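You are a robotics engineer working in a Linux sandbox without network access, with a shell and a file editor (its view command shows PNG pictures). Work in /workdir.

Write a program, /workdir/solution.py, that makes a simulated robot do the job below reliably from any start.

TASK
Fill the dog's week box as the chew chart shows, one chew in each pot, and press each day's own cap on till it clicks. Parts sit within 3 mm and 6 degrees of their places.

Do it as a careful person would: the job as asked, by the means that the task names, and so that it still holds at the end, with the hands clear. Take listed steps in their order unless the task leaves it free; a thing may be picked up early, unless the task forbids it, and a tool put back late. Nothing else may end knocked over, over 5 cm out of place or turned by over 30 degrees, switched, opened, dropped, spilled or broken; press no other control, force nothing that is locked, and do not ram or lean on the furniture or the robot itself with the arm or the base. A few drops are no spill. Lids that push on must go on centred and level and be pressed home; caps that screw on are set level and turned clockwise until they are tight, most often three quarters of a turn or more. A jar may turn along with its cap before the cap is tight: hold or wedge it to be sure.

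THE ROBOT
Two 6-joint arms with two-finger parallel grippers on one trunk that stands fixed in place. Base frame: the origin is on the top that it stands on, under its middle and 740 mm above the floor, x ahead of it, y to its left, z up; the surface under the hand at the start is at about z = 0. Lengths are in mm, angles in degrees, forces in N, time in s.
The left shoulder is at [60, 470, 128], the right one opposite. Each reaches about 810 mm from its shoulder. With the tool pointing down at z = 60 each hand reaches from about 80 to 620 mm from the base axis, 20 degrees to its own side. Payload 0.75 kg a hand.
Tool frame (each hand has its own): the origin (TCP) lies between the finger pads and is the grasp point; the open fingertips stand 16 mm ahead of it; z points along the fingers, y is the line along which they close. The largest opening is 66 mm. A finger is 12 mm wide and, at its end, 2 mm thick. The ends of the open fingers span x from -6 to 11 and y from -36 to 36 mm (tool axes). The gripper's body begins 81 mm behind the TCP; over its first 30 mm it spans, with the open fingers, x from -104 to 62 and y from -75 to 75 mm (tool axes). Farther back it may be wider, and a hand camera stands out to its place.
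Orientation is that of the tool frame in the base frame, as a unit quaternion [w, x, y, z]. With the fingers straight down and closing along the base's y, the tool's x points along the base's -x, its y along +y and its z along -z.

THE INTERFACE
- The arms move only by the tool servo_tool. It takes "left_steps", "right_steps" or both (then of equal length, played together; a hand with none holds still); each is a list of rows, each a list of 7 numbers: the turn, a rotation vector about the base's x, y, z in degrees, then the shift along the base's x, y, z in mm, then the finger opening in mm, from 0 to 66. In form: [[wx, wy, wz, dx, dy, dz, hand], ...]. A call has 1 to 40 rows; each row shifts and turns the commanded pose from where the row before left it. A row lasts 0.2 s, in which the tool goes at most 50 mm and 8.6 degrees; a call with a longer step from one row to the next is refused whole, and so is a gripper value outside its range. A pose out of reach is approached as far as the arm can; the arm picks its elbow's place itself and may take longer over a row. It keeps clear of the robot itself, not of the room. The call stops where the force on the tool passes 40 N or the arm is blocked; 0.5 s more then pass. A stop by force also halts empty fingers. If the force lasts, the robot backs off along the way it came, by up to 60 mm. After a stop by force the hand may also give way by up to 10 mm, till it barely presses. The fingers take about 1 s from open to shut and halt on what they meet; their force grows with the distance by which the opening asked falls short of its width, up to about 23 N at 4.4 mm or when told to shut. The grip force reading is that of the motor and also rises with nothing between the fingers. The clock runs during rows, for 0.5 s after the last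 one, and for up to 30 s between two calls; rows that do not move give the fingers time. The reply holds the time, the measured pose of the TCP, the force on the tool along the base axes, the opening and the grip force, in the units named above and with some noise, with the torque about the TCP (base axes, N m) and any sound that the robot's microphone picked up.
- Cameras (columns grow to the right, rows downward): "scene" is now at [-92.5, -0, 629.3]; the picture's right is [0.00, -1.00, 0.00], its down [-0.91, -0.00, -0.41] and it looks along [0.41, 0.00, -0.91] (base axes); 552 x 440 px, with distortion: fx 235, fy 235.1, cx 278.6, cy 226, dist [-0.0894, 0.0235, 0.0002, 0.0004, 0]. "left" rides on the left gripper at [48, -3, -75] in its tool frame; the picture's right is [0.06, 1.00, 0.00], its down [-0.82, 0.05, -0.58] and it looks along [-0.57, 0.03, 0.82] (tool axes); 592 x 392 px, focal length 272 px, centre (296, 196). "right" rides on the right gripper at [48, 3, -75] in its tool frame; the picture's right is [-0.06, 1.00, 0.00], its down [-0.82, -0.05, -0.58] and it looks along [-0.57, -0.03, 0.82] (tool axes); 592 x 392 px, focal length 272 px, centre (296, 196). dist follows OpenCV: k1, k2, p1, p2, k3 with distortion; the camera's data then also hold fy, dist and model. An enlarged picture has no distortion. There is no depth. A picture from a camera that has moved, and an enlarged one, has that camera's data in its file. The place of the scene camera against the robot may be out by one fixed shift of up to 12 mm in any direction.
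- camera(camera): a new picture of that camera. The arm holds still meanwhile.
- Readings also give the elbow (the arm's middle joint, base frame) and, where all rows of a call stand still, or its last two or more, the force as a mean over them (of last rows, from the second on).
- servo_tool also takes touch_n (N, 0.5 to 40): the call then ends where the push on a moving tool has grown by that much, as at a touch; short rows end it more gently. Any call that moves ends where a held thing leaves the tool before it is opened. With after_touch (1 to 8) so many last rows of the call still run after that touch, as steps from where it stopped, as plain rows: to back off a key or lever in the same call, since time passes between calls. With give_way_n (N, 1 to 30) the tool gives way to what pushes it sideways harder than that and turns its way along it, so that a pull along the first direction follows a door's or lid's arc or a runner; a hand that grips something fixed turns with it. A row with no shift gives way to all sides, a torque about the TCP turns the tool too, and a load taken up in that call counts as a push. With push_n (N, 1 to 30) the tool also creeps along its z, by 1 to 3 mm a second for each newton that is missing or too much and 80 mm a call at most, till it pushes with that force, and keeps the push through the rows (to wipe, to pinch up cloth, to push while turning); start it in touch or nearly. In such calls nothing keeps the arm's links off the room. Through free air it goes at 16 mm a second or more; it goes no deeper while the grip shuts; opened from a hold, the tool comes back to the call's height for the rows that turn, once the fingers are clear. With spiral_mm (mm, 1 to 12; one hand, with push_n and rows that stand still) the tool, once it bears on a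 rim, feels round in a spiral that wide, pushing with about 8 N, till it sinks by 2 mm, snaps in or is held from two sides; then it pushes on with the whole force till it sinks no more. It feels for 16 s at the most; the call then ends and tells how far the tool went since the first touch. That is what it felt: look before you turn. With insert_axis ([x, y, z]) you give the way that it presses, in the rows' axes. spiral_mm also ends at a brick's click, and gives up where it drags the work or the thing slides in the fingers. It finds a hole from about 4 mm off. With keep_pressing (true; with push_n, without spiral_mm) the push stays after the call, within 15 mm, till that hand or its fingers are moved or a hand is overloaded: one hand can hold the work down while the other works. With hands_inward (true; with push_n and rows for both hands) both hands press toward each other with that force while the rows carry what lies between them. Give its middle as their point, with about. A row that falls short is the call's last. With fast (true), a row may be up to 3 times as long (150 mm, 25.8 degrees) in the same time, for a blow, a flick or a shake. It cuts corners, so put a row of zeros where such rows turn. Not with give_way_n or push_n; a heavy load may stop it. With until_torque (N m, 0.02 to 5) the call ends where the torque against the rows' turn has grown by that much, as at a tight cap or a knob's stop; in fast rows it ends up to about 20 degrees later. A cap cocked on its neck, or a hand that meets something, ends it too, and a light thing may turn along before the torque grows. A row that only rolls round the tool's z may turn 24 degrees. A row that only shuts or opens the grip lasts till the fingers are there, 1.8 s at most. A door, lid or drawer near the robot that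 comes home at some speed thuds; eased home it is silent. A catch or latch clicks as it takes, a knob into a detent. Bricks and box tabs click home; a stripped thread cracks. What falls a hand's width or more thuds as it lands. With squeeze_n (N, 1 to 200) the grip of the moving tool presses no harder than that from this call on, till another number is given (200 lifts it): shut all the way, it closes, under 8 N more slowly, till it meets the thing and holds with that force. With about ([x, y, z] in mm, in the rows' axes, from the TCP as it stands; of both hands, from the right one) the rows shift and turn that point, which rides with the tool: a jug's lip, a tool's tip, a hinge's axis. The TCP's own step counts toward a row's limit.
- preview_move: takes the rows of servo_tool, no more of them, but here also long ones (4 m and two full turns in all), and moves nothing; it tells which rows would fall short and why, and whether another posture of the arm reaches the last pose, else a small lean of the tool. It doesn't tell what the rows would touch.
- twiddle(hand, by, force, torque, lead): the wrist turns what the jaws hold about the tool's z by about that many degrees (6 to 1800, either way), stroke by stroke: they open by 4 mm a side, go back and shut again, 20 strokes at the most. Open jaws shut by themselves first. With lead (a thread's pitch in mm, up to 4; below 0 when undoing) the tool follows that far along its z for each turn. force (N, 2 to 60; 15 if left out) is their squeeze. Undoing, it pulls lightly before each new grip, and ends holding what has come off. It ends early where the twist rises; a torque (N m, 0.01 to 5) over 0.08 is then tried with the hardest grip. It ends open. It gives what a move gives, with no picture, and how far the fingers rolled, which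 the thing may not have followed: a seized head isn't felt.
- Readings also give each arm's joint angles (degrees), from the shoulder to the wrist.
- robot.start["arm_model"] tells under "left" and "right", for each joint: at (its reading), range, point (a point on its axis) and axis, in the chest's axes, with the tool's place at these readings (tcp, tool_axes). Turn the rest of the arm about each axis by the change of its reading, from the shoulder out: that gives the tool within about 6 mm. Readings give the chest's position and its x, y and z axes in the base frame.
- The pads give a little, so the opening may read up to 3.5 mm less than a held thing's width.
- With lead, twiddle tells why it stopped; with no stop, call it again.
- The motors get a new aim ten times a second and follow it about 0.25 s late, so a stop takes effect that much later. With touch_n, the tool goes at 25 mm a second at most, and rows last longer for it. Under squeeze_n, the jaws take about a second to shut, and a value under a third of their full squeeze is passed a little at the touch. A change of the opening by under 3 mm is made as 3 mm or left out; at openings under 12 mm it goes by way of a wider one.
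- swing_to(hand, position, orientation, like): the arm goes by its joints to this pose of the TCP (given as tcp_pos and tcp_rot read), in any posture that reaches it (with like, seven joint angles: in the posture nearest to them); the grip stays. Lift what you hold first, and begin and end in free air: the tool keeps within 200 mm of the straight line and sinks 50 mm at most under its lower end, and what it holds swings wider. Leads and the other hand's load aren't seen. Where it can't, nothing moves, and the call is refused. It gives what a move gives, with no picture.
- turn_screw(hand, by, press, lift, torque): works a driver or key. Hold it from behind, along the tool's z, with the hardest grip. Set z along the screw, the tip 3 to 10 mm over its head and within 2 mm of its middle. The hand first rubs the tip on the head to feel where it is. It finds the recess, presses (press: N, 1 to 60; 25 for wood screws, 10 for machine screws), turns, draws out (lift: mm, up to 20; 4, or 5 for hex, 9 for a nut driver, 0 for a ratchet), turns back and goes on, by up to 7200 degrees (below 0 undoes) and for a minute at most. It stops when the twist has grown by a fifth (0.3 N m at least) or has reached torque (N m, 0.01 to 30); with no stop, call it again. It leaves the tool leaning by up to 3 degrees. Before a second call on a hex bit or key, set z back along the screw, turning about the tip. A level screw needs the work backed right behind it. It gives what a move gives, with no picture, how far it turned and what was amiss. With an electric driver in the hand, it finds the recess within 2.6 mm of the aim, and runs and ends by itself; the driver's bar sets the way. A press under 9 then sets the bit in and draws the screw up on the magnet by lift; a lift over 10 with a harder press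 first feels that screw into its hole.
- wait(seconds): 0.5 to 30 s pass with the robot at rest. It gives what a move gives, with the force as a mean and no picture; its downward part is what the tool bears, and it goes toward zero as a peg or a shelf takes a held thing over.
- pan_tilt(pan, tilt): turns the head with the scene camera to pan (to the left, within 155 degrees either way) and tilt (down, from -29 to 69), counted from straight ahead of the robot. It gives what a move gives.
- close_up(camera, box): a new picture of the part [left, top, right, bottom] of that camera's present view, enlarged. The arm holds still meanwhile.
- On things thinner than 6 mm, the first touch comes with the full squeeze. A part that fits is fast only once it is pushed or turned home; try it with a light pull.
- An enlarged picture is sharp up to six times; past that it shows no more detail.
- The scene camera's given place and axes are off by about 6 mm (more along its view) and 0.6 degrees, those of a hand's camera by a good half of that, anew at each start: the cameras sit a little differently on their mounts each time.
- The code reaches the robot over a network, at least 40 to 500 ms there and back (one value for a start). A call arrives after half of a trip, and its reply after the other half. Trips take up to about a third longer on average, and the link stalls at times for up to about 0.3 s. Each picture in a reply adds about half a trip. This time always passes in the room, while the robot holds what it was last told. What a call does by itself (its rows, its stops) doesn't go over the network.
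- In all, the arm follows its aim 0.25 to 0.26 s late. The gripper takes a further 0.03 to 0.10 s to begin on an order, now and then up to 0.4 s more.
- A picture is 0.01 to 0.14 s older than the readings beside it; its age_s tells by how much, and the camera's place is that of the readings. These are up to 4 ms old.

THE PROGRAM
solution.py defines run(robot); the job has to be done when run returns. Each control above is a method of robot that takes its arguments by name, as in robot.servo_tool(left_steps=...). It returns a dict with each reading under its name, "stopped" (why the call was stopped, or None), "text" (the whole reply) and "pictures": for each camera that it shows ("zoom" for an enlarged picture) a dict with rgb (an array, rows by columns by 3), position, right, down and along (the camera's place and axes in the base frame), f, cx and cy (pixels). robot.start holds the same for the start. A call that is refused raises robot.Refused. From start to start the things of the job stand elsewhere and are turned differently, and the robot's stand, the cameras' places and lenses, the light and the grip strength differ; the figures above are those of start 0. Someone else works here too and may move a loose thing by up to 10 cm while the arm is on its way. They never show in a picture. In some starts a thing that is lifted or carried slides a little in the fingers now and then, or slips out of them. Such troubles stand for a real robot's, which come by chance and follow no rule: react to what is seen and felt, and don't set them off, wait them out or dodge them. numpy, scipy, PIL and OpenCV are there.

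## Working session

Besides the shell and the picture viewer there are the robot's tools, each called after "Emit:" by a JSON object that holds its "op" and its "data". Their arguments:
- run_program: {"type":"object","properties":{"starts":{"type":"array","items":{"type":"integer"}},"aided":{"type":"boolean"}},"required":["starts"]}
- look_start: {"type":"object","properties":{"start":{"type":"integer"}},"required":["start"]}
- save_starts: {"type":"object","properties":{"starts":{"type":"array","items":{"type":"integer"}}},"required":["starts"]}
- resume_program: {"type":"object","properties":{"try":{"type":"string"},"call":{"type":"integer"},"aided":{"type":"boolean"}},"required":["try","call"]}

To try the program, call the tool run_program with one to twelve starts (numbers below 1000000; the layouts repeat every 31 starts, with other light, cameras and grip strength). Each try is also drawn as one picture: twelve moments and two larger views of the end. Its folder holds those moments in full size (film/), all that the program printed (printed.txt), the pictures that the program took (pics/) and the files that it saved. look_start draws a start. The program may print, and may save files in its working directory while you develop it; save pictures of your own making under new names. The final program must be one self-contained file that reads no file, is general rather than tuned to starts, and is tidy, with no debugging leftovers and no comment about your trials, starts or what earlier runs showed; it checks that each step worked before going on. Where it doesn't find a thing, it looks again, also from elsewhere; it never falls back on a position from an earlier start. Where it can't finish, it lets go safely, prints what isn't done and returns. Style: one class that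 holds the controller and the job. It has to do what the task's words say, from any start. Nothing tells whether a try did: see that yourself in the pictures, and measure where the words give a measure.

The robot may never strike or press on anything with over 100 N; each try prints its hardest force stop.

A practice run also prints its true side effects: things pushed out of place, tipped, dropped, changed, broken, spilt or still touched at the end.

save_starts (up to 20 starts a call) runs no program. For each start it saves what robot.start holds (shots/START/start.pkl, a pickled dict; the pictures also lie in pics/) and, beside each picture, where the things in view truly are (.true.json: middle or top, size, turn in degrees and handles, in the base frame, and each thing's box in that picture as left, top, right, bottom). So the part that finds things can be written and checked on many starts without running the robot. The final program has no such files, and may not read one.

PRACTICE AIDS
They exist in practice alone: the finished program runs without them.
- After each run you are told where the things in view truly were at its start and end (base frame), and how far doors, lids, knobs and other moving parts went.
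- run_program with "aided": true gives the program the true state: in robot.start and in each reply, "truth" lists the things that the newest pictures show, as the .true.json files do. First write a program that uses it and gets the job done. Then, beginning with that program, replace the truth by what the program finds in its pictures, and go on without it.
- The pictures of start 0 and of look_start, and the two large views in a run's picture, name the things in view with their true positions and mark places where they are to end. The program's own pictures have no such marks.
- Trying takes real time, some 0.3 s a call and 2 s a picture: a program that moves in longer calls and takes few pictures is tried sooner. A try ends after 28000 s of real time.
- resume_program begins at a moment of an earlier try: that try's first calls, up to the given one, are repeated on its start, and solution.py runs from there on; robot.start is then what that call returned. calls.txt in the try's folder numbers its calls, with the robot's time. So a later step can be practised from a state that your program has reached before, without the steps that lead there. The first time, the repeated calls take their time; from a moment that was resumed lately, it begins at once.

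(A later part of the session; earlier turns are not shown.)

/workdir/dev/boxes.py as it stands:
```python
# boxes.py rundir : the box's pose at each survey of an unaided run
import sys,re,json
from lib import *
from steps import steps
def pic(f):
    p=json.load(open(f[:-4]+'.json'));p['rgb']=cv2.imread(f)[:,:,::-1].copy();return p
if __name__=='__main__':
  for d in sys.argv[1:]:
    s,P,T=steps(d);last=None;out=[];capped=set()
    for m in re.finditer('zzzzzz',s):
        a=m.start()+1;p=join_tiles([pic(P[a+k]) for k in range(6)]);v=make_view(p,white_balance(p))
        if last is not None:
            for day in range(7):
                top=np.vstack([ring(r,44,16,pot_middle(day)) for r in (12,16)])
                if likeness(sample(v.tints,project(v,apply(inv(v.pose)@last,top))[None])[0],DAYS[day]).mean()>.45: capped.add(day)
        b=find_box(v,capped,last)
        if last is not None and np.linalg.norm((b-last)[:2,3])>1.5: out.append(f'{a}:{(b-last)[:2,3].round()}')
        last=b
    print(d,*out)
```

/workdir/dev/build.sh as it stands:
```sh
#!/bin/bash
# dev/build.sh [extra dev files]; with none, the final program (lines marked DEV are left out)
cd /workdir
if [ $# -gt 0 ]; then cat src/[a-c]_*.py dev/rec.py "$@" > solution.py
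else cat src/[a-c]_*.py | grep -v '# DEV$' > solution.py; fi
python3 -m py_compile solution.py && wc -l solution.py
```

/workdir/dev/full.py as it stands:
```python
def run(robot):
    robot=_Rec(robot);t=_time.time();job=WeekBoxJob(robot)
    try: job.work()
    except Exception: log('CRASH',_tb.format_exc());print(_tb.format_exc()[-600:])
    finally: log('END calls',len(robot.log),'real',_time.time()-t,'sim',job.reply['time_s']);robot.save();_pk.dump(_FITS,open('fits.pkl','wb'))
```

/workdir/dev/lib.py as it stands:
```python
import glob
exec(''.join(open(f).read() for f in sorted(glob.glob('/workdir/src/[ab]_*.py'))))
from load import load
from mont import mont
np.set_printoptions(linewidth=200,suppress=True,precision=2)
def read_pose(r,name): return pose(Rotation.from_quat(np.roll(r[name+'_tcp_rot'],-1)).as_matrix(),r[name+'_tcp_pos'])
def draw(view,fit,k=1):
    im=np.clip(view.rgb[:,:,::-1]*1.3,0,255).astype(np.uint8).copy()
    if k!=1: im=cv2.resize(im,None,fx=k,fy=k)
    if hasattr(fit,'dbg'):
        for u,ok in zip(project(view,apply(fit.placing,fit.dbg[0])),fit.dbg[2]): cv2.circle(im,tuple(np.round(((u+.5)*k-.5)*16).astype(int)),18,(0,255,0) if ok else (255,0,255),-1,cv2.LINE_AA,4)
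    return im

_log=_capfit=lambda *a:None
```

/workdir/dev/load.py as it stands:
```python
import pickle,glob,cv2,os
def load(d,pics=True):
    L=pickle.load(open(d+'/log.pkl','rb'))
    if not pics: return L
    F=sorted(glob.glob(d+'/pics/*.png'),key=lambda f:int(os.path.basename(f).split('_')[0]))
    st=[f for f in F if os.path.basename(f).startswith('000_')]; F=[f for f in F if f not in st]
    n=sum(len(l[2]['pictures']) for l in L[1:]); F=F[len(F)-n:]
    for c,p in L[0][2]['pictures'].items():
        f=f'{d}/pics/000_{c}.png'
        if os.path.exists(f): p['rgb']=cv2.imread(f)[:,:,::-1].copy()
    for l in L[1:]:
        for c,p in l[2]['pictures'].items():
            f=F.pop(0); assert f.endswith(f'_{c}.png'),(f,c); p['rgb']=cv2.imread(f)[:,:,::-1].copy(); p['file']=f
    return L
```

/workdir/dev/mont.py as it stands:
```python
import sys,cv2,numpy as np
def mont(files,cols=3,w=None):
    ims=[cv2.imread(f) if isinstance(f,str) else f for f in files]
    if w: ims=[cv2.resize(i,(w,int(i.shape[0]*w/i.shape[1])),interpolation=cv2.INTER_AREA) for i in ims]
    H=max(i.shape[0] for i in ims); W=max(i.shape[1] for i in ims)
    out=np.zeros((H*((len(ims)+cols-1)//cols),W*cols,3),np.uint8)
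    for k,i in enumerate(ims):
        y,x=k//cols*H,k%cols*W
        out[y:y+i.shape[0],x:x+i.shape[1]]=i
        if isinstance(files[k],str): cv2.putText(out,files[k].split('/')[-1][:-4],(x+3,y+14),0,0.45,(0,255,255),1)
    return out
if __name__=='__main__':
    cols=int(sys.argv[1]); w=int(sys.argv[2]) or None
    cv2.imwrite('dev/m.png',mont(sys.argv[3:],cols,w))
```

View /workdir/dev/m.png

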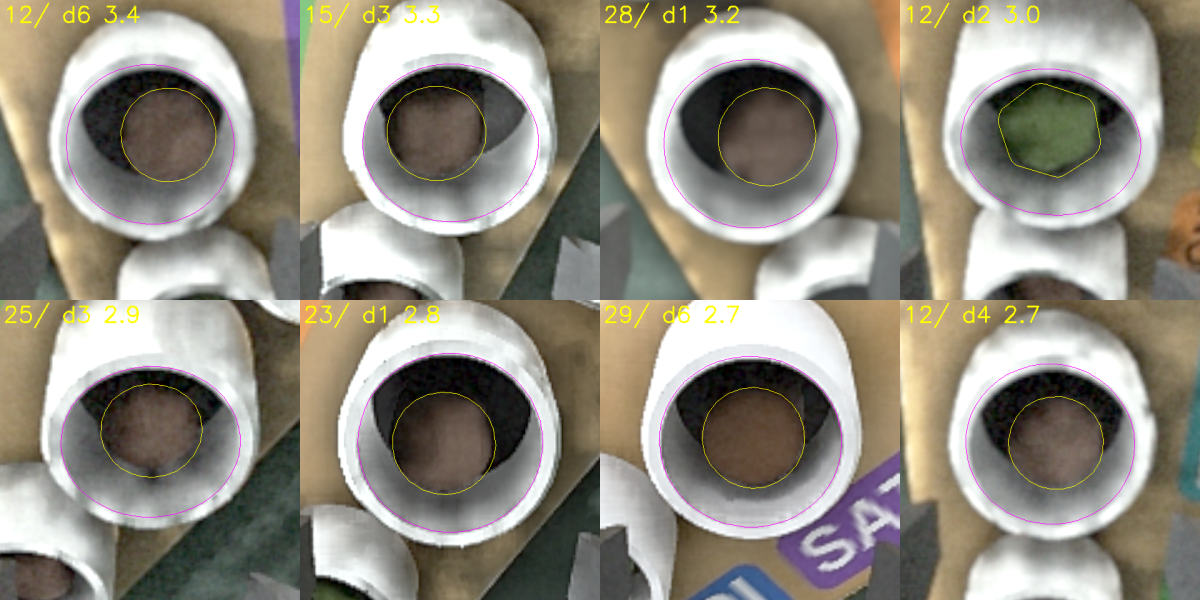

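```bash
cd /workdir; for s in 215 228 232; do grep -n "at release" runs/029_start$s/dev.txt | cut -c1-80 | tr '\n' ' '; echo; done; python3 - <<'E'
import sys;sys.path.insert(0,'dev')
from lib import *
for s in (215,224,230):
    L=load(f'runs/029_start{s}',False);last=None
    for j,l in enumerate(L):
        b=[t for t in (l[2].get('truth') or []) if t['name']=='week box']
        if b:
            c=(tuple(b[0]['centre'][:2]),b[0]['yaw'])
            if c!=last: print(s,j,l[0],c)
            last=c
E
```

```text
43:[61] at release [-0.   -0.17 23.07] 86:[125] at release [ 0.18 -0.21 23.58] 128:[182] at release [ 0.03  0.21 26.17] 160:[220] at release [ 0.12 -0.68 24.87] 200:[263] at release [-0.01 -0.08 25.27] 242:[307] at release [ 0.08 -0.37 24.76] 275:[347] at release [-0.51 -0.05 23.7 ] 
31:[33] at release [ 0.26 -0.11 24.01] 76:[82] at release [ 1.07  0.24 23.91] 117:[126] at release [-0.01 -0.54 24.32] 150:[161] at release [ 0.42  0.13 25.93] 187:[199] at release [-0.61 -0.04 24.59] 229:[242] at release [-0.52 -0.21 25.65] 264:[282] at release [-0.02 -0.29 21.67] 
56:[72] at release [-0.3   0.73 22.18] 96:[127] at release [-0.21 -0.45 24.  ] 144:[182] at release [-0.58 -0.18 24.63] 188:[230] at release [ 0.18  0.61 25.21] 225:[269] at release [-0.13  0.49 25.14] 274:[323] at release [ 0.21  0.02 21.58] 304:[358] at release [-0.7   0.08 26.45] 
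215 0 start ((352.0, -33.0), -80.0)
215 126 servo_tool ((353.0, -31.0), -80.0)
215 183 servo_tool ((354.0, -29.0), -80.0)
215 221 servo_tool ((355.0, -30.0), -80.0)
224 0 start ((252.0, -60.0), 80.0)
224 89 servo_tool ((253.0, -59.0), 80.0)
224 264 servo_tool ((253.0, -58.0), 80.0)
230 0 start ((332.0, -46.0), 101.0)
230 231 servo_tool ((332.0, -45.0), 101.0)
230 269 servo_tool ((332.0, -44.0), 101.0)
```

```bash
cd /workdir; python3 dev/t_desc.py 029_start215:182 029_start215:220 029_start228:242 029_start232:358 2>&1 | cut -c1-250
```

```text
===== 029_start215:182
171 ser rows 19 tcp [375.6 -78.4  86.7] F [-1.4 -1.1 -2.1] w 17.3 g 4.5 q [49.3 34.7 66.   4.8 82.8 -5.4] chew [370.0, -74.0, 65.0] t0 box [353.0, -31.0] 
172 cam  chew [370.0, -74.0, 65.0] t0 box [353.0, -31.0] fit joint 0.94 | fit wood 0.97
173 ser rows 9 tcp [380.  -77.2  73.9] F [-3.4 -2.1 -2.7] w 17.3 g 4.7 q [49.1 34.6 68.5  4.6 78.4 -5.5] box [353.0, -31.0] 
174 cam  chew [374.0, -72.0, 52.0] t2 box [353.0, -31.0] fit joint 0.88 | fit wood 0.97 | line_up [-0.29 -1.24]
175 ser rows 7 tcp [379.3 -77.9  69. ] F [ 1.4  0.8 -0.9] w 17.3 g 4.3 q [49.1 35.2 68.4  4.7 78.6 -5.5] box [353.0, -31.0] 
176 cam  chew [374.0, -73.0, 48.0] t1 box [353.0, -31.0] fit joint 0.84 | fit wood 0.97 | line_up [1.4  0.58]
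177 ser rows 7 tcp [379.8 -77.7  69.2] F [0.7 2.2 0.7] w 17.3 g 4.3 q [49.  35.2 68.4  4.6 78.5 -5.5] box [353.0, -31.0] 
178 cam  chew [374.0, -73.0, 48.0] t1 box [353.0, -31.0] fit joint 0.88 | fit wood 0.96 | line_up [0.86 0.4 ]
179 ser rows 7 tcp [380.2 -77.4  69.4] F [ 3.2  4.  -0.1] w 17.3 g 4.1 q [49.  35.2 68.4  4.6 78.4 -5.5] box [353.0, -31.0] 
180 cam  chew [375.0, -73.0, 48.0] t2 box [353.0, -31.0] fit joint 0.94 | fit wood 0.93 | line_up [0.31 0.12]
181 ser rows 9 tcp [379.  -78.6  55.6] F [3.  2.8 0.5] w 17.3 g 4.2 q [49.1 36.7 68.6  4.5 78.2 -5.5] box [353.0, -31.0] 
182 cam  chew [373.0, -75.0, 34.0] t0 box [353.0, -31.0] fit wood 0.92 | line_up [-0.22 -0.  ] | tips [-2.02  1.8  36.89] z 24.61 lean 0.24 w 17.3 joint right | at release [ 0.03  0.21 26.17]
183 ser rows 2 tcp [378.5 -78.7  55.3] F [5.3 6.6 1.3] w 21.1 g 0.2 q [49.1 36.6 68.6  4.6 78.3 -5.5] box [354.0, -29.0] 
184 ser rows 11 tcp [380.4 -77.2  79.3] F [ 3.4  2.7 -0.4] w 21.1 g 0.1 q [49.  33.9 68.7  4.6 78.2 -5.6] chew [375.0, -73.0, 22.0] t0 box [354.0, -29.0] 
185 ser rows 2 tcp [380.6 -77.3  79.3] F [ 3.7  3.6 -1.2] w 36.2 g 0.0 q [49.  33.9 68.7  4.5 78.2 -5.6] chew [375.0, -73.0, 22.0] t0 box [354.0, -29.0] 
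186 cam  chew [375.0, -73.0, 22.0] t0 box [354.0, -29.0] fit wood 0.91
===== 029_start215:220
203 ser rows 29 tcp [370.8 -32.2  88.2] F [-1.9  5.4 -1.8] w 17.1 g 4.2 q [57.7 43.9 49.7  1.6 74.8 -8.9] chew [216.0, 336.0, 12.0] t0 box [354.0, -29.0] 
204 cam  chew [370.0, -28.0, 71.0] t1 box [354.0, -29.0] fit joint 0.9 | fit wood 0.94
205 ser rows 9 tcp [368.  -31.8  68.5] F [-5.4  7.7 -4.7] w 17.1 g 5.3 q [57.9 42.8 55.7  1.6 68.6 -8.8] box [354.0, -29.0] 
206 cam  chew [368.0, -28.0, 51.0] t2 box [354.0, -29.0] fit joint 1.0 | fit wood 0.94 | line_up [-1.12  0.08]
207 ser rows 7 tcp [368.2 -32.5  67.4] F [ 3.3 -4.5 -0.6] w 17.1 g 4.7 q [57.9 42.8 55.9  1.7 68.1 -8.9] box [354.0, -29.0] 
208 ser rows 7 tcp [367.8 -32.8  66. ] F [-5.1  8.4 -4. ] w 17.1 g 4.5 q [57.9 42.8 56.2  2.  67.8 -8.9] chew [368.0, -29.0, 49.0] t3 box [354.0, -29.0] 
209 ser rows 7 tcp [368.1 -33.6  66.2] F [-3.2  6.4 -2.3] w 17.1 g 4.2 q [57.9 42.9 56.2  2.1 67.6 -9. ] chew [368.0, -30.0, 49.0] t3 box [354.0, -29.0] 
210 cam  chew [368.0, -30.0, 49.0] t3 box [354.0, -29.0] fit joint 0.93 | fit wood 0.97 | line_up [-0.22  0.64]
211 ser rows 10 tcp [367.3 -32.   50. ] F [-2.4  3.7 -1.8] w 17.1 g 4.4 q [57.9 44.4 56.3  2.  67.4 -9. ] box [354.0, -29.0] 
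212 cam  chew [367.0, -28.0, 33.0] t2 box [354.0, -29.0] fit wood 0.92 | line_up [-0.76  0.73]
213 ser rows 7 tcp [367.1 -31.9  50.3] F [-3.8  6.8 -4.1] w 17.1 g 4.7 q [57.9 44.4 56.3  2.  67.5 -9. ] box [354.0, -29.0] 
214 cam  chew [367.0, -28.0, 33.0] t2 box [354.0, -29.0] fit wood 0.95 | line_up [-0.57  0.62]
215 ser rows 7 tcp [366.8 -31.5  50.5] F [-1.9  3.3 -3.1] w 17.1 g 4.1 q [57.9 44.3 56.2  2.  67.7 -9. ] box [354.0, -29.0] 
216 cam  chew [366.0, -28.0, 33.0] t2 box [354.0, -29.0] fit wood 0.93 | line_up [0.07 0.21]
217 ser rows 7 tcp [366.5 -31.4  50.2] F [ 2.7 -4.9  0.7] w 17.1 g 4.7 q [57.9 44.3 56.2  2.  67.8 -9. ] box [354.0, -29.0] 
218 cam  chew [366.0, -27.0, 33.0] t2 box [354.0, -29.0] fit wood 0.89 | line_up [-0.   -0.19]
219 ser rows 7 tcp [365.7 -31.2  49.6] F [-4.3  6.5 -3.2] w 17.1 g 4.6 q [57.9 44.4 56.4  2.3 67.8 -9. ] box [354.0, -29.0] 
220 cam  chew [365.0, -27.0, 33.0] t2 box [354.0, -29.0] fit wood 0.95 | line_up [0.65 0.24] | tips [ 1.13 -0.48 35.93] z 22.51 lean 11.17 w 17.1 joint left | at release [ 0.12 -0.68 24.87]
221 ser rows 2 tcp [366.2 -30.8  49.9] F [-2.8  6.4 -2.5] w 21.1 g 0.1 q [57.8 44.4 56.3  2.2 67.9 -9. ] box [355.0, -30.0] 
222 ser rows 11 tcp [367.5 -33.6  74.3] F [ 0.2  0.1 -2.4] w 21.1 g 0.0 q [57.8 42.  56.3  2.4 67.8 -9.1] chew [364.0, -29.0, 22.0] t0 box [355.0, -30.0] 
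223 ser rows 2 tcp [367.4 -33.7  74.6] F [ 1.5 -2.7 -0.7] w 36.2 g 0.0 q [57.8 42.  56.2  2.5 67.8 -9.1] chew [364.0, -29.0, 22.0] t0 box [355.0, -30.0] 
224 cam  chew [364.0, -29.0, 22.0] t0 box [355.0, -30.0] fit wood 0.94
===== 029_start228:242
221 ser rows 20 tcp [383.8 174.   77.3] F [ 0.   1.3 -1.9] w 17.1 g 3.9 q [44.4 21.9 89.2 -4.5 71.4  7.8] chew [295.0, 447.0, 12.0] t0 box [283.0, 198.0] 
222 cam  chew [378.0, 172.0, 63.0] t1 box [283.0, 198.0] fit joint 0.92 | fit wood 0.93
223 ser rows 9 tcp [379.  169.1  69.3] F [ 3.1 -4.   0.2] w 17.1 g 4.0 q [45.3 21.2 91.9 -4.8 67.5  8.8] box [283.0, 198.0] 
224 cam  chew [374.0, 167.0, 55.0] t3 box [283.0, 198.0] fit joint 0.96 | fit wood 0.9 | line_up [-1.5   1.38]
225 ser rows 7 tcp [377.8 170.3  69.6] F [-1.6  0.4 -2.8] w 17.1 g 4.3 q [45.3 21.2 91.9 -4.8 67.9  8.8] box [283.0, 198.0] 
226 cam  chew [373.0, 168.0, 56.0] t3 box [283.0, 198.0] fit joint 1.0 | fit wood 0.9 | line_up [-0.36  0.1 ]
227 ser rows 8 tcp [377.3 170.9  64.4] F [ 0.6 -0.2 -1.2] w 17.1 g 5.1 q [45.3 21.8 91.9 -4.8 67.8  8.8] box [283.0, 198.0] 
228 ser rows 7 tcp [377.  171.2  64. ] F [ 1.   0.1 -2.5] w 17.1 g 4.1 q [45.3 21.8 92.  -4.8 67.8  8.8] chew [372.0, 169.0, 50.0] t2 box [283.0, 198.0] 
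229 ser rows 7 tcp [377.4 171.2  63.6] F [-1.7  1.3 -2.7] w 17.1 g 4.2 q [45.3 21.9 92.1 -4.8 67.8  8.8] chew [372.0, 169.0, 50.0] t2 box [283.0, 198.0] 
230 cam  chew [372.0, 169.0, 50.0] t2 box [283.0, 198.0] fit joint 0.96 | fit wood 0.87 | line_up [ 1.67 -2.04]
231 ser rows 7 tcp [377.8 169.8  63.9] F [-3.4  2.4 -0.7] w 17.1 g 4.3 q [45.3 21.8 92.  -4.5 67.5  8.7] box [283.0, 198.0] 
232 cam  chew [372.0, 168.0, 50.0] t2 box [283.0, 198.0] fit joint 0.93 | fit wood 0.89 | line_up [ 1.13 -0.59]
233 ser rows 7 tcp [380.5 169.1  64.8] F [ 3.9 -4.4 -1.3] w 17.1 g 3.7 q [45.2 21.8 91.9 -4.8 66.9  8.7] box [283.0, 198.0] 
234 cam  chew [375.0, 167.0, 51.0] t3 box [283.0, 198.0] fit joint 0.93 | fit wood 0.88 | line_up [-1.76  0.17]
235 ser rows 7 tcp [380.1 169.5  64.9] F [ 1.3 -0.8 -1.8] w 17.1 g 4.5 q [45.2 21.8 91.9 -4.8 67.1  8.7] box [283.0, 198.0] 
236 cam  chew [375.0, 167.0, 51.0] t3 box [283.0, 198.0] fit joint 1.0 | fit wood 0.88 | line_up [-1.46 -0.18]
237 ser rows 7 tcp [378.9 170.2  64.9] F [ 2.4 -2.7 -1.1] w 17.1 g 4.6 q [45.  21.8 91.9 -4.2 67.6  8.6] box [283.0, 198.0] 
238 cam  chew [374.0, 168.0, 51.0] t2 box [283.0, 198.0] fit joint 0.96 | fit wood 0.87 | line_up [ 0.13 -1.34]
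239 ser rows 7 tcp [379.2 170.   65.4] F [ 1.2 -1.  -1. ] w 17.1 g 4.5 q [45.  21.7 91.8 -4.2 67.6  8.6] box [283.0, 198.0] 
240 cam  chew [374.0, 168.0, 52.0] t2 box [283.0, 198.0] fit joint 0.96 | fit wood 0.9 | line_up [-0.12 -1.08]
241 ser rows 11 tcp [377.5 172.2  47.8] F [-0.4  0.9 -1.4] w 17.1 g 4.4 q [44.9 24.  91.9 -4.1 67.4  8.5] box [283.0, 198.0] 
242 cam  chew [372.0, 170.0, 34.0] t1 box [283.0, 198.0] fit wood 0.84 | line_up [-0.55 -0.12] | tips [-0.14 -0.47 35.14] z 23.51 lean -0.72 w 17.1 joint left | at release [-0.52 -0.21 25.65]
243 ser rows 2 tcp [377.7 172.4  48.1] F [-0.4 -0.1 -1.7] w 21.1 g 0.1 q [44.9 24.  91.8 -4.2 67.5  8.5] box [283.0, 198.0] 
244 ser rows 12 tcp [380.4 169.1  75.2] F [-2.4  1.9 -1.4] w 21.1 g 0.0 q [44.9 20.5 91.8 -4.1 67.4  8.5] chew [373.0, 173.0, 22.0] t0 box [283.0, 198.0] 
245 ser rows 2 tcp [380.2 169.3  75.2] F [ 1.9 -2.5  0.3] w 36.1 g 0.2 q [44.9 20.5 91.9 -4.1 67.5  8.5] chew [373.0, 173.0, 22.0] t0 box [283.0, 198.0] 
246 cam  chew [373.0, 173.0, 22.0] t0 box [283.0, 198.0] fit wood 0.9
===== 029_start232:358
346 ser rows 21 tcp [321.8  96.4  80.3] F [-0.5  3.5 -1.3] w 17.2 g 4.2 q [55.7 22.7 87.2 -1.7 69.3 -0.2] chew [320.0, 98.0, 65.0] t1 box [330.0, -37.0] 
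347 cam  chew [320.0, 98.0, 65.0] t1 box [330.0, -37.0] fit joint 0.84 | fit wood 0.95
348 ser rows 9 tcp [317.7  96.9  70.3] F [ 2.2 -1.4 -0.9] w 17.2 g 4.3 q [56.1 21.8 90.6 -1.9 64.8  0.1] box [330.0, -37.0] 
349 cam  chew [317.0, 98.0, 55.0] t3 box [330.0, -37.0] fit joint 0.8 | fit wood 0.93 | line_up [-1.83  2.  ]
350 ser rows 7 tcp [316.6  97.9  70.4] F [ 2.2 -2.8 -2. ] w 17.2 g 3.9 q [56.1 21.8 90.7 -1.8 65.3  0.1] box [330.0, -37.0] 
351 cam  chew [316.0, 99.0, 55.0] t2 box [330.0, -37.0] fit joint 0.92 | fit wood 0.93 | line_up [-0.7   0.32]
352 ser rows 8 tcp [316.8  98.1  65.5] F [-0.2 -1.2 -1. ] w 17.2 g 4.1 q [56.1 22.4 90.6 -1.8 65.1  0.1] box [330.0, -37.0] 
353 ser rows 7 tcp [316.7  98.1  64.7] F [ 0.3 -1.  -1.6] w 17.2 g 4.0 q [56.  22.5 90.6 -1.6 65.2 -0.1] chew [316.0, 100.0, 49.0] t2 box [330.0, -37.0] 
354 cam  chew [316.0, 100.0, 49.0] t2 box [330.0, -37.0] fit joint 0.84 | fit wood 0.92 | line_up [ 0.47 -1.13]
355 ser rows 7 tcp [316.7  97.1  65.3] F [-0.2  0.2 -1.4] w 17.2 g 4.2 q [56.  22.5 90.6 -1.4 65.  -0.2] box [330.0, -37.0] 
356 cam  chew [316.0, 98.0, 49.0] t2 box [330.0, -37.0] fit joint 0.84 | fit wood 0.92 | line_up [0.48 0.03]
357 ser rows 10 tcp [315.8  98.5  50.3] F [ 1.7 -2.5  0. ] w 17.2 g 4.2 q [56.  24.4 90.5 -1.4 64.9 -0.2] box [330.0, -37.0] 
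358 cam  chew [315.0, 100.0, 35.0] t0 box [330.0, -37.0] fit wood 0.89 | line_up [0.06 0.7 ] | tips [ 1.19  1.46 36.53] z 24.86 lean -0.24 w 17.2 joint left | at release [-0.7   0.08 26.45]
359 ser rows 2 tcp [316.1  98.7  50.4] F [ 1.7 -3.9 -0.5] w 21.1 g 0.1 q [56.  24.4 90.5 -1.4 64.9 -0.2] box [330.0, -37.0] 
360 ser rows 12 tcp [318.4  94.7  75.1] F [-0.5 -1.1 -2.1] w 21.1 g 0.1 q [56.  21.3 90.5 -1.4 64.6 -0.1] chew [316.0, 101.0, 22.0] t0 box [330.0, -37.0] 
361 ser rows 2 tcp [318.4  94.8  75.2] F [ 3.1 -5.4  0.3] w 36.1 g 0.1 q [56.  21.3 90.5 -1.4 64.6 -0.1] chew [316.0, 101.0, 22.0] t0 box [330.0, -37.0] 
362 cam  chew [316.0, 101.0, 22.0] t0 box [330.0, -37.0] fit wood 0.92
```

```bash
cd /workdir; cat runs/026_start232/printed.txt runs/026_start235/printed.txt; head -30 runs/026_start232/calls.txt | cut -c1-200; cat dev/steps.py | head -30; cat dev/verify.py; ls runs/026_start232 | head
```

```text
Trying again: the flea chew is not where it was.
Trying again: the monday cap does not go over its pot.
Trying again: the wednesday cap does not go over its pot.
The week box is filled and closed.
Trying again: the tuesday cap does not go over its pot.
The week box is filled and closed.
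1 4.8 s servo_tool
2 5.0 s camera
3 10.4 s servo_tool
4 10.6 s camera
5 12.1 s pan_tilt
6 12.2 s close_up
7 12.3 s close_up
8 12.5 s close_up
9 12.7 s close_up
10 12.9 s close_up
11 13.1 s close_up
12 25.0 s servo_tool
13 25.1 s camera
14 28.8 s servo_tool
15 28.9 s camera
16 31.8 s servo_tool
17 32.0 s close_up
18 35.9 s servo_tool
19 36.1 s close_up
20 38.8 s servo_tool
21 41.5 s servo_tool
22 43.9 s servo_tool
23 46.7 s servo_tool
24 51.4 s servo_tool
25 51.5 s camera
26 54.5 s servo_tool
27 57.1 s servo_tool
28 59.3 s servo_tool
29 61.4 s servo_tool
30 62.6 s servo_tool
# steps.py rundir : the calls of an unaided run between surveys, in short
import sys,re,glob,os
def steps(d):
    C=[l.split() for l in open(d+'/calls.txt')];s=''.join({'servo_tool':'s','camera':'C','close_up':'z','pan_tilt':'p'}[c[3]] for c in C)
    F=sorted([f for f in glob.glob(d+'/pics/*.png') if not os.path.basename(f).startswith('000_')],key=lambda f:int(os.path.basename(f).split('_')[0]))
    idx=[i+1 for i,c in enumerate(s) if c in 'Cz'];F=F[len(F)-len(idx):]
    return s,dict(zip(idx,F)),[float(c[1]) for c in C]
if __name__=='__main__':
    for d in sys.argv[1:]:
        s,P,T=steps(d);ns=[m.start() for m in re.finditer('zzzzzz',s)];print(d,len(P))
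        print(' '.join(f'{a+1}({b-a})' for a,b in zip(ns,ns[1:]+[len(s)])))
# verify.py rundirs : the box, Sunday at the left, at the last survey without caps and at the last survey
import sys,re
from boxes import *
from multiprocessing import Pool
def strip(v,b,z):
    xs,ys=np.meshgrid(np.arange(-172,172,.5),np.arange(45,-35,-.5));px=project(v,apply(inv(v.pose)@b,np.dstack([xs,ys,0*xs+z])))
    return (255*np.clip(sample(v.rgb,px)[:,:,::-1]/200,0,1)**.65).astype(np.uint8)
def one(d):
    s,P,T=steps(d);last=None;capped=set();bare=None
    for m in re.finditer('zzzzzz',s):
        a=m.start()+1;p=join_tiles([pic(P[a+k]) for k in range(6)]);v=make_view(p,white_balance(p))
        if last is not None:
            for day in range(7):
                top=np.vstack([ring(r,44,16,pot_middle(day)) for r in (12,16)])
                if likeness(sample(v.tints,project(v,apply(inv(v.pose)@last,top))[None])[0],DAYS[day]).mean()>.45: capped.add(day)
        last=find_box(v,capped,last)
        if not capped: bare=strip(v,last,30)
    im=np.hstack([bare,strip(v,last,40)]);cv2.putText(im,d[-3:],(2,18),0,.7,(0,255,255),2);return im
if __name__=='__main__':
    with Pool(2) as Q: cv2.imwrite('dev/m.png',np.vstack(Q.map(one,sys.argv[1:],1)))
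calls.txt
film
film.png
pics
printed.txt
solution.py
```

```bash
cd /workdir; mkdir -p src_v4; cp src/* src_v4/; dev/build.sh dev/full.py
```

```text
1678 solution.py
```

Emit:
{"op": "run_program", "data": {"starts": [232,235,236,237,238,239,240,241,242,243,244,245], "aided": true}}

```text
start 232: the program ran to its end; ended at 1198 s after 698 calls; force stops 0; side effects: none; picture: runs/030_start232/film.png
truly, at the start (base frame, mm): week box middle [330.0, -37.0, 18.0], turned 91.0 degrees; flea chew middle [171.0, 274.0, 12.0], turned -81.0 degrees; joint chew middle [212.0, 252.0, 12.0], turned -56.0 degrees; skin chew middle [160.0, 328.0, 12.0], turned -31.0 degrees; joint chew middle [202.0, 307.0, 12.0], turned -6.0 degrees; joint chew middle [252.0, 237.0, 12.0], turned 19.0 degrees; skin chew middle [178.0, 219.0, 12.0], turned 44.0 degrees; joint chew middle [237.0, 335.0, 12.0], turned 69.0 degrees; sunday cap middle [206.0, 64.0, 8.0], turned -7.0 degrees; monday cap middle [290.0, -381.0, 8.0], turned -175.0 degrees; tuesday cap middle [169.0, -374.0, 8.0], turned -146.0 degrees; wednesday cap middle [167.0, -558.0, 8.0], turned 23.0 degrees; thursday cap middle [170.0, -37.0, 8.0], turned 171.0 degrees; friday cap middle [580.0, -309.0, 8.0], turned 20.0 degrees; saturday cap middle [184.0, -126.0, 8.0], turned 50.0 degrees; chew dish middle [207.0, 280.0, 6.0], turned -81.0 degrees
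truly, at the end (base frame, mm): week box middle [329.0, -38.0, 18.0], turned 91.0 degrees; sunday cap middle [320.0, -176.0, 36.0], turned -21.0 degrees; monday cap middle [319.0, -130.0, 36.0], turned -129.0 degrees; tuesday cap middle [318.0, -84.0, 36.0], turned -128.0 degrees; wednesday cap middle [318.0, -38.0, 36.0], turned 175.0 degrees; thursday cap middle [317.0, 8.0, 36.0], turned 172.0 degrees; friday cap middle [316.0, 54.0, 36.0], turned 82.0 degrees; saturday cap middle [315.0, 100.0, 36.0], turned 51.0 degrees; chew dish middle [207.0, 280.0, 6.0], turned -81.0 degrees
The week box is filled and closed.

start 235: the program ran to its end; ended at 1357 s after 691 calls; force stops 0; side effects: none; picture: runs/030_start235/film.png
truly, at the start (base frame, mm): week box middle [301.0, 60.0, 18.0], turned -83.0 degrees; flea chew middle [241.0, 381.0, 12.0], turned -77.0 degrees; joint chew middle [284.0, 363.0, 12.0], turned -52.0 degrees; skin chew middle [227.0, 435.0, 12.0], turned -27.0 degrees; joint chew middle [270.0, 417.0, 12.0], turned -2.0 degrees; joint chew middle [325.0, 350.0, 12.0], turned 23.0 degrees; skin chew middle [252.0, 327.0, 12.0], turned 48.0 degrees; joint chew middle [303.0, 447.0, 12.0], turned 73.0 degrees; sunday cap middle [324.0, -173.0, 8.0], turned -122.0 degrees; monday cap middle [522.0, -326.0, 8.0], turned 54.0 degrees; tuesday cap middle [85.0, -231.0, 8.0], turned -145.0 degrees; wednesday cap middle [328.0, -374.0, 8.0], turned -99.0 degrees; thursday cap middle [530.0, -198.0, 8.0], turned 76.0 degrees; friday cap middle [412.0, -216.0, 8.0], turned 44.0 degrees; saturday cap middle [306.0, -275.0, 8.0], turned -40.0 degrees; chew chart middle [622.0, 79.0, 133.0], turned -87.0 degrees
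truly, at the end (base frame, mm): week box middle [301.0, 59.0, 18.0], turned -83.0 degrees; sunday cap middle [295.0, 197.0, 36.0], turned -86.0 degrees; monday cap middle [301.0, 152.0, 36.0], turned 137.0 degrees; tuesday cap middle [307.0, 106.0, 36.0], turned 118.0 degrees; wednesday cap middle [312.0, 61.0, 36.0], turned -46.0 degrees; thursday cap middle [318.0, 15.0, 36.0], turned -172.0 degrees; friday cap middle [324.0, -31.0, 36.0], turned 80.0 degrees; saturday cap middle [330.0, -76.0, 36.0], turned -17.0 degrees; chew dish middle [276.0, 390.0, 6.0], turned -77.0 degrees
The week box is filled and closed.

start 236: the program ran to its end; ended at 1363 s after 697 calls; force stops 0; side effects: none; picture: runs/030_start236/film.png
truly, at the start (base frame, mm): week box middle [325.0, 7.0, 18.0], turned -91.0 degrees; flea chew middle [316.0, 376.0, 12.0], turned -116.0 degrees; joint chew middle [337.0, 334.0, 12.0], turned -91.0 degrees; skin chew middle [338.0, 426.0, 12.0], turned -66.0 degrees; joint chew middle [361.0, 385.0, 12.0], turned -41.0 degrees; joint chew middle [361.0, 298.0, 12.0], turned -16.0 degrees; skin chew middle [290.0, 327.0, 12.0], turned 9.0 degrees; joint chew middle [405.0, 388.0, 12.0], turned 34.0 degrees; sunday cap middle [63.0, -167.0, 8.0], turned 133.0 degrees; monday cap middle [367.0, -247.0, 8.0], turned 32.0 degrees; tuesday cap middle [469.0, -295.0, 8.0], turned -7.0 degrees; wednesday cap middle [193.0, 60.0, 8.0], turned -84.0 degrees; thursday cap middle [447.0, -147.0, 8.0], turned 82.0 degrees; friday cap middle [291.0, -290.0, 8.0], turned -50.0 degrees; saturday cap middle [155.0, -107.0, 8.0], turned 90.0 degrees; chew dish middle [349.0, 360.0, 6.0], turned -116.0 degrees
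truly, at the end (base frame, mm): week box middle [325.0, 7.0, 18.0], turned -91.0 degrees; sunday cap middle [340.0, 145.0, 36.0], turned 117.0 degrees; monday cap middle [339.0, 99.0, 36.0], turned 85.0 degrees; tuesday cap middle [338.0, 53.0, 36.0], turned 6.0 degrees; wednesday cap middle [337.0, 7.0, 36.0], turned -70.0 degrees; thursday cap middle [336.0, -39.0, 36.0], turned 158.0 degrees; friday cap middle [335.0, -85.0, 36.0], turned -6.0 degrees; saturday cap middle [334.0, -131.0, 36.0], turned 72.0 degrees; chew dish middle [349.0, 360.0, 6.0], turned -116.0 degrees
The week box is filled and closed.

start 237: the program ran to its end; ended at 1084 s after 646 calls; force stops 0; side effects: none; picture: runs/030_start237/film.png
truly, at the start (base frame, mm): week box middle [254.0, -36.0, 18.0], turned 159.0 degrees; flea chew middle [154.0, 264.0, 12.0], turned -63.0 degrees; joint chew middle [199.0, 256.0, 12.0], turned -38.0 degrees; skin chew middle [127.0, 312.0, 12.0], turned -13.0 degrees; joint chew middle [173.0, 306.0, 12.0], turned 12.0 degrees; joint chew middle [242.0, 253.0, 12.0], turned 37.0 degrees; skin chew middle [177.0, 214.0, 12.0], turned 62.0 degrees; joint chew middle [198.0, 343.0, 12.0], turned 87.0 degrees; sunday cap middle [270.0, -475.0, 8.0], turned -134.0 degrees; monday cap middle [414.0, -202.0, 8.0], turned 7.0 degrees; tuesday cap middle [122.0, -277.0, 8.0], turned -40.0 degrees; wednesday cap middle [307.0, -573.0, 8.0], turned 34.0 degrees; thursday cap middle [225.0, -377.0, 8.0], turned -42.0 degrees; friday cap middle [364.0, -310.0, 8.0], turned -73.0 degrees; saturday cap middle [504.0, -442.0, 8.0], turned 130.0 degrees; chew chart middle [588.0, 39.0, 133.0], turned -94.0 degrees
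truly, at the end (base frame, mm): week box middle [254.0, -38.0, 18.0], turned 159.0 degrees; flea chew middle [379.0, -97.0, 22.0], turned -22.0 degrees; joint chew middle [334.0, -81.0, 22.0], turned 65.0 degrees; skin chew middle [292.0, -66.0, 22.0], turned 114.0 degrees; joint chew middle [121.0, 1.0, 22.0], turned 19.0 degrees; sunday cap middle [379.0, -98.0, 36.0], turned -124.0 degrees; monday cap middle [336.0, -81.0, 36.0], turned -73.0 degrees; tuesday cap middle [293.0, -65.0, 36.0], turned -105.0 degrees; wednesday cap middle [250.0, -49.0, 36.0], turned 72.0 degrees; thursday cap middle [207.0, -33.0, 36.0], turned 46.0 degrees; friday cap middle [163.0, -17.0, 36.0], turned 27.0 degrees; saturday cap middle [120.0, -1.0, 36.0], turned 140.0 degrees; chew dish middle [186.0, 281.0, 6.0], turned -63.0 degrees
The week box is filled and closed.

start 238: the program ran to its end; ended at 1260 s after 713 calls; force stops 0; side effects: none; picture: runs/030_start238/film.png
truly, at the start (base frame, mm): week box middle [337.0, -78.0, 18.0], turned 97.0 degrees; flea chew middle [286.0, 263.0, 12.0], turned -64.0 degrees; joint chew middle [331.0, 254.0, 12.0], turned -39.0 degrees; skin chew middle [260.0, 311.0, 12.0], turned -14.0 degrees; joint chew middle [306.0, 304.0, 12.0], turned 11.0 degrees; joint chew middle [374.0, 250.0, 12.0], turned 36.0 degrees; skin chew middle [308.0, 212.0, 12.0], turned 61.0 degrees; joint chew middle [331.0, 341.0, 12.0], turned 86.0 degrees; sunday cap middle [392.0, -329.0, 8.0], turned 52.0 degrees; monday cap middle [498.0, -408.0, 8.0], turned 56.0 degrees; tuesday cap middle [133.0, -15.0, 8.0], turned 130.0 degrees; wednesday cap middle [276.0, -380.0, 8.0], turned 38.0 degrees; thursday cap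 middle [216.0, -81.0, 8.0], turned -54.0 degrees; friday cap middle [191.0, -366.0, 8.0], turned 174.0 degrees; saturday cap middle [294.0, -542.0, 8.0], turned 91.0 degrees; chew chart middle [560.0, -1.0, 133.0], turned -85.0 degrees
truly, at the end (base frame, mm): week box middle [336.0, -78.0, 18.0], turned 97.0 degrees; joint chew middle [320.0, -34.0, 22.0], turned -121.0 degrees; skin chew middle [331.0, -124.0, 22.0], turned -52.0 degrees; joint chew middle [308.0, 58.0, 22.0], turned -38.0 degrees; joint chew middle [324.0, -79.0, 22.0], turned -31.0 degrees; skin chew middle [314.0, 12.0, 22.0], turned 52.0 degrees; joint chew middle [335.0, -171.0, 22.0], turned -14.0 degrees; sunday cap middle [341.0, -216.0, 36.0], turned 90.0 degrees; monday cap middle [336.0, -171.0, 36.0], turned 108.0 degrees; tuesday cap middle [330.0, -125.0, 36.0], turned 167.0 degrees; wednesday cap middle [325.0, -79.0, 36.0], turned 75.0 degrees; thursday cap middle [319.0, -34.0, 36.0], turned -65.0 degrees; friday cap middle [313.0, 12.0, 36.0], turned -164.0 degrees; saturday cap middle [308.0, 58.0, 36.0], turned 173.0 degrees; chew dish middle [318.0, 279.0, 6.0], turned -64.0 degrees
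Trying again: the joint chew is not where it was.
The week box is filled and closed.

start 239: the program ran to its end; ended at 1262 s after 721 calls; force stops 0; side effects: none; picture: runs/030_start239/film.png
truly, at the start (base frame, mm): week box middle [300.0, 67.0, 18.0], turned -83.0 degrees; flea chew middle [224.0, 372.0, 12.0], turned -93.0 degrees; joint chew middle [259.0, 342.0, 12.0], turned -68.0 degrees; skin chew middle [225.0, 427.0, 12.0], turned -43.0 degrees; joint chew middle [261.0, 398.0, 12.0], turned -18.0 degrees; joint chew middle [294.0, 318.0, 12.0], turned 7.0 degrees; skin chew middle [218.0, 317.0, 12.0], turned 32.0 degrees; joint chew middle [301.0, 418.0, 12.0], turned 57.0 degrees; sunday cap middle [349.0, -215.0, 8.0], turned 81.0 degrees; monday cap middle [283.0, -324.0, 8.0], turned 5.0 degrees; tuesday cap middle [193.0, -424.0, 8.0], turned 160.0 degrees; wednesday cap middle [158.0, -225.0, 8.0], turned -38.0 degrees; thursday cap middle [266.0, -173.0, 8.0], turned -9.0 degrees; friday cap middle [77.0, -43.0, 8.0], turned 4.0 degrees; saturday cap middle [172.0, 1.0, 8.0], turned -157.0 degrees; chew chart middle [542.0, -15.0, 133.0], turned -77.0 degrees
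truly, at the end (base frame, mm): week box middle [299.0, 66.0, 18.0], turned -83.0 degrees; sunday cap middle [295.0, 205.0, 36.0], turned 131.0 degrees; monday cap middle [300.0, 159.0, 36.0], turned 72.0 degrees; tuesday cap middle [306.0, 113.0, 36.0], turned -117.0 degrees; wednesday cap middle [311.0, 68.0, 36.0], turned -48.0 degrees; thursday cap middle [317.0, 22.0, 36.0], turned 13.0 degrees; friday cap middle [322.0, -24.0, 36.0], turned 84.0 degrees; saturday cap middle [327.0, -70.0, 36.0], turned -166.0 degrees; chew dish middle [259.0, 370.0, 6.0], turned -93.0 degrees
The week box is filled and closed.

start 240: the program ran to its end; ended at 1235 s after 731 calls; force stops 0; side effects: none; picture: runs/030_start240/film.png
truly, at the start (base frame, mm): week box middle [325.0, -38.0, 18.0], turned -93.0 degrees; flea chew middle [230.0, 279.0, 12.0], turned -85.0 degrees; joint chew middle [270.0, 254.0, 12.0], turned -60.0 degrees; skin chew middle [223.0, 334.0, 12.0], turned -35.0 degrees; joint chew middle [264.0, 310.0, 12.0], turned -10.0 degrees; joint chew middle [308.0, 236.0, 12.0], turned 15.0 degrees; skin chew middle [233.0, 224.0, 12.0], turned 40.0 degrees; joint chew middle [300.0, 335.0, 12.0], turned 65.0 degrees; sunday cap middle [150.0, -69.0, 8.0], turned 49.0 degrees; monday cap middle [452.0, -247.0, 8.0], turned -18.0 degrees; tuesday cap middle [178.0, -185.0, 8.0], turned 36.0 degrees; wednesday cap middle [395.0, -474.0, 8.0], turned -165.0 degrees; thursday cap middle [291.0, -265.0, 8.0], turned 63.0 degrees; friday cap middle [130.0, -317.0, 8.0], turned 162.0 degrees; saturday cap middle [454.0, -356.0, 8.0], turned 165.0 degrees; chew dish middle [266.0, 282.0, 6.0], turned -85.0 degrees
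truly, at the end (base frame, mm): week box middle [326.0, -37.0, 18.0], turned -92.0 degrees; sunday cap middle [344.0, 101.0, 36.0], turned 47.0 degrees; monday cap middle [342.0, 55.0, 36.0], turned -5.0 degrees; tuesday cap middle [340.0, 9.0, 36.0], turned 49.0 degrees; wednesday cap middle [338.0, -37.0, 36.0], turned -107.0 degrees; thursday cap middle [336.0, -83.0, 36.0], turned 90.0 degrees; friday cap middle [335.0, -129.0, 36.0], turned 175.0 degrees; saturday cap middle [333.0, -175.0, 36.0], turned -152.0 degrees; chew dish middle [266.0, 282.0, 6.0], turned -85.0 degrees
Trying again: the joint chew is not where it was.
The week box is filled and closed.

start 241: the program ran to its end; ended at 1308 s after 665 calls; force stops 0; side effects: none; picture: runs/030_start241/film.png
truly, at the start (base frame, mm): week box middle [313.0, -17.0, 18.0], turned -104.0 degrees; flea chew middle [220.0, 303.0, 12.0], turned -81.0 degrees; joint chew middle [261.0, 282.0, 12.0], turned -56.0 degrees; skin chew middle [209.0, 357.0, 12.0], turned -31.0 degrees; joint chew middle [251.0, 337.0, 12.0], turned -6.0 degrees; joint chew middle [301.0, 266.0, 12.0], turned 19.0 degrees; skin chew middle [227.0, 249.0, 12.0], turned 44.0 degrees; joint chew middle [286.0, 365.0, 12.0], turned 69.0 degrees; sunday cap middle [323.0, -236.0, 8.0], turned 68.0 degrees; monday cap middle [296.0, -346.0, 8.0], turned -101.0 degrees; tuesday cap middle [56.0, -261.0, 8.0], turned -90.0 degrees; wednesday cap middle [190.0, -375.0, 8.0], turned 5.0 degrees; thursday cap middle [386.0, -325.0, 8.0], turned 129.0 degrees; friday cap middle [389.0, -402.0, 8.0], turned 10.0 degrees; saturday cap middle [108.0, -26.0, 8.0], turned -145.0 degrees; chew chart middle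 [539.0, -25.0, 133.0], turned -94.0 degrees
truly, at the end (base frame, mm): week box middle [314.0, -17.0, 18.0], turned -104.0 degrees; sunday cap middle [358.0, 114.0, 36.0], turned 98.0 degrees; monday cap middle [347.0, 70.0, 36.0], turned -11.0 degrees; tuesday cap middle [336.0, 25.0, 36.0], turned -149.0 degrees; wednesday cap middle [326.0, -20.0, 36.0], turned 37.0 degrees; thursday cap middle [315.0, -65.0, 36.0], turned -152.0 degrees; friday cap middle [304.0, -109.0, 36.0], turned 42.0 degrees; saturday cap middle [293.0, -154.0, 36.0], turned -114.0 degrees; chew dish middle [255.0, 309.0, 6.0], turned -81.0 degrees
The week box is filled and closed.

start 242: the program ran to its end; ended at 1030 s after 628 calls; force stops 0; side effects: none; picture: runs/030_start242/film.png
truly, at the start (base frame, mm): week box middle [336.0, -32.0, 18.0], turned -91.0 degrees; flea chew middle [154.0, 171.0, 12.0], turned -93.0 degrees; joint chew middle [189.0, 140.0, 12.0], turned -68.0 degrees; skin chew middle [155.0, 226.0, 12.0], turned -43.0 degrees; joint chew middle [191.0, 196.0, 12.0], turned -18.0 degrees; joint chew middle [225.0, 116.0, 12.0], turned 7.0 degrees; skin chew middle [149.0, 116.0, 12.0], turned 32.0 degrees; joint chew middle [232.0, 216.0, 12.0], turned 57.0 degrees; sunday cap middle [259.0, -504.0, 8.0], turned -134.0 degrees; monday cap middle [236.0, -272.0, 8.0], turned 170.0 degrees; tuesday cap middle [181.0, -33.0, 8.0], turned -149.0 degrees; wednesday cap middle [377.0, -396.0, 8.0], turned 126.0 degrees; thursday cap middle [243.0, -138.0, 8.0], turned -108.0 degrees; friday cap middle [372.0, -276.0, 8.0], turned 32.0 degrees; saturday cap middle [80.0, -89.0, 8.0], turned -39.0 degrees; chew chart middle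 [559.0, 45.0, 133.0], turned -107.0 degrees
truly, at the end (base frame, mm): week box middle [336.0, -32.0, 18.0], turned -91.0 degrees; sunday cap middle [351.0, 105.0, 36.0], turned -15.0 degrees; monday cap middle [350.0, 59.0, 36.0], turned -101.0 degrees; tuesday cap middle [349.0, 13.0, 36.0], turned -137.0 degrees; wednesday cap middle [348.0, -33.0, 36.0], turned 169.0 degrees; thursday cap middle [347.0, -79.0, 36.0], turned -65.0 degrees; friday cap middle [345.0, -125.0, 36.0], turned 104.0 degrees; saturday cap middle [344.0, -171.0, 36.0], turned 50.0 degrees
The week box is filled and closed.

start 243: the program ran to its end; ended at 1174 s after 707 calls; force stops 0; side effects: none; picture: runs/030_start243/film.png
truly, at the start (base frame, mm): week box middle [328.0, -15.0, 18.0], turned 124.0 degrees; flea chew middle [236.0, 278.0, 12.0], turned -86.0 degrees; joint chew middle [275.0, 252.0, 12.0], turned -61.0 degrees; skin chew middle [230.0, 333.0, 12.0], turned -36.0 degrees; joint chew middle [270.0, 308.0, 12.0], turned -11.0 degrees; joint chew middle [313.0, 233.0, 12.0], turned 14.0 degrees; skin chew middle [238.0, 223.0, 12.0], turned 39.0 degrees; joint chew middle [307.0, 333.0, 12.0], turned 64.0 degrees; sunday cap middle [347.0, -274.0, 8.0], turned 91.0 degrees; monday cap middle [296.0, -438.0, 8.0], turned -86.0 degrees; tuesday cap middle [314.0, -352.0, 8.0], turned -81.0 degrees; wednesday cap middle [503.0, -250.0, 8.0], turned -58.0 degrees; thursday cap middle [115.0, -152.0, 8.0], turned 4.0 degrees; friday cap middle [382.0, -427.0, 8.0], turned 40.0 degrees; saturday cap middle [208.0, -385.0, 8.0], turned -150.0 degrees; chew dish middle [272.0, 280.0, 6.0], turned -86.0 degrees
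truly, at the end (base frame, mm): week box middle [328.0, -15.0, 18.0], turned 124.0 degrees; sunday cap middle [397.0, -136.0, 36.0], turned 154.0 degrees; monday cap middle [371.0, -98.0, 36.0], turned -7.0 degrees; tuesday cap middle [345.0, -60.0, 36.0], turned -17.0 degrees; wednesday cap middle [319.0, -22.0, 36.0], turned 23.0 degrees; thursday cap middle [293.0, 16.0, 36.0], turned 24.0 degrees; friday cap middle [267.0, 54.0, 36.0], turned 116.0 degrees; saturday cap middle [240.0, 92.0, 36.0], turned 122.0 degrees; chew dish middle [272.0, 280.0, 6.0], turned -86.0 degrees
The week box is filled and closed.

start 244: the program ran to its end; ended at 1319 s after 709 calls; force stops 0; side effects: none; picture: runs/030_start244/film.png
truly, at the start (base frame, mm): week box middle [321.0, -81.0, 18.0], turned -84.0 degrees; flea chew middle [179.0, 264.0, 12.0], turned -124.0 degrees; joint chew middle [194.0, 220.0, 12.0], turned -99.0 degrees; skin chew middle [208.0, 310.0, 12.0], turned -74.0 degrees; joint chew middle [225.0, 267.0, 12.0], turned -49.0 degrees; joint chew middle [213.0, 181.0, 12.0], turned -24.0 degrees; skin chew middle [147.0, 219.0, 12.0], turned 1.0 degrees; joint chew middle [269.0, 263.0, 12.0], turned 26.0 degrees; sunday cap middle [272.0, -333.0, 8.0], turned 173.0 degrees; monday cap middle [172.0, -119.0, 8.0], turned 141.0 degrees; tuesday cap middle [170.0, -312.0, 8.0], turned 82.0 degrees; wednesday cap middle [488.0, -344.0, 8.0], turned -58.0 degrees; thursday cap middle [443.0, -258.0, 8.0], turned -49.0 degrees; friday cap middle [82.0, -150.0, 8.0], turned -126.0 degrees; saturday cap middle [447.0, -512.0, 8.0], turned 165.0 degrees; chew dish middle [209.0, 244.0, 6.0], turned -124.0 degrees
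truly, at the end (base frame, mm): week box middle [320.0, -81.0, 18.0], turned -84.0 degrees; flea chew middle [317.0, 57.0, 22.0], turned -114.0 degrees; joint chew middle [321.0, 10.0, 22.0], turned -91.0 degrees; skin chew middle [342.0, -171.0, 22.0], turned -68.0 degrees; joint chew middle [332.0, -80.0, 22.0], turned -133.0 degrees; skin chew middle [327.0, -35.0, 22.0], turned -8.0 degrees; joint chew middle [337.0, -125.0, 22.0], turned -16.0 degrees; sunday cap middle [317.0, 57.0, 36.0], turned -150.0 degrees; monday cap middle [322.0, 11.0, 36.0], turned 149.0 degrees; tuesday cap middle [327.0, -34.0, 36.0], turned 89.0 degrees; wednesday cap middle [332.0, -80.0, 36.0], turned -6.0 degrees; thursday cap middle [337.0, -126.0, 36.0], turned -12.0 degrees; friday cap middle [342.0, -172.0, 36.0], turned -120.0 degrees; saturday cap middle [348.0, -217.0, 36.0], turned -129.0 degrees; chew dish middle [209.0, 244.0, 6.0], turned -124.0 degrees
Trying again: the skin chew is not where it was.
The week box is filled and closed.

start 245: the program ran to its end; ended at 1277 s after 678 calls; force stops 0; side effects: none; picture: runs/030_start245/film.png
truly, at the start (base frame, mm): week box middle [330.0, -23.0, 18.0], turned -89.0 degrees; flea chew middle [185.0, 303.0, 12.0], turned -116.0 degrees; joint chew middle [205.0, 261.0, 12.0], turned -91.0 degrees; skin chew middle [207.0, 353.0, 12.0], turned -66.0 degrees; joint chew middle [229.0, 312.0, 12.0], turned -41.0 degrees; joint chew middle [228.0, 225.0, 12.0], turned -16.0 degrees; skin chew middle [158.0, 255.0, 12.0], turned 9.0 degrees; joint chew middle [274.0, 314.0, 12.0], turned 34.0 degrees; sunday cap middle [204.0, 53.0, 8.0], turned 102.0 degrees; monday cap middle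 [430.0, -451.0, 8.0], turned 161.0 degrees; tuesday cap middle [330.0, -295.0, 8.0], turned 161.0 degrees; wednesday cap middle [75.0, -298.0, 8.0], turned 110.0 degrees; thursday cap middle [232.0, -215.0, 8.0], turned 9.0 degrees; friday cap middle [457.0, -210.0, 8.0], turned 63.0 degrees; saturday cap middle [59.0, -159.0, 8.0], turned -133.0 degrees; chew dish middle [217.0, 287.0, 6.0], turned -116.0 degrees
truly, at the end (base frame, mm): week box middle [330.0, -24.0, 18.0], turned -89.0 degrees; sunday cap middle [341.0, 114.0, 36.0], turned 101.0 degrees; monday cap middle [341.0, 68.0, 36.0], turned -78.0 degrees; tuesday cap middle [342.0, 22.0, 36.0], turned -169.0 degrees; wednesday cap middle [342.0, -24.0, 36.0], turned 81.0 degrees; thursday cap middle [343.0, -70.0, 36.0], turned 26.0 degrees; friday cap middle [343.0, -116.0, 36.0], turned 48.0 degrees; saturday cap middle [344.0, -162.0, 36.0], turned -178.0 degrees; chew dish middle [217.0, 287.0, 6.0], turned -116.0 degrees
The week box is filled and closed.
```

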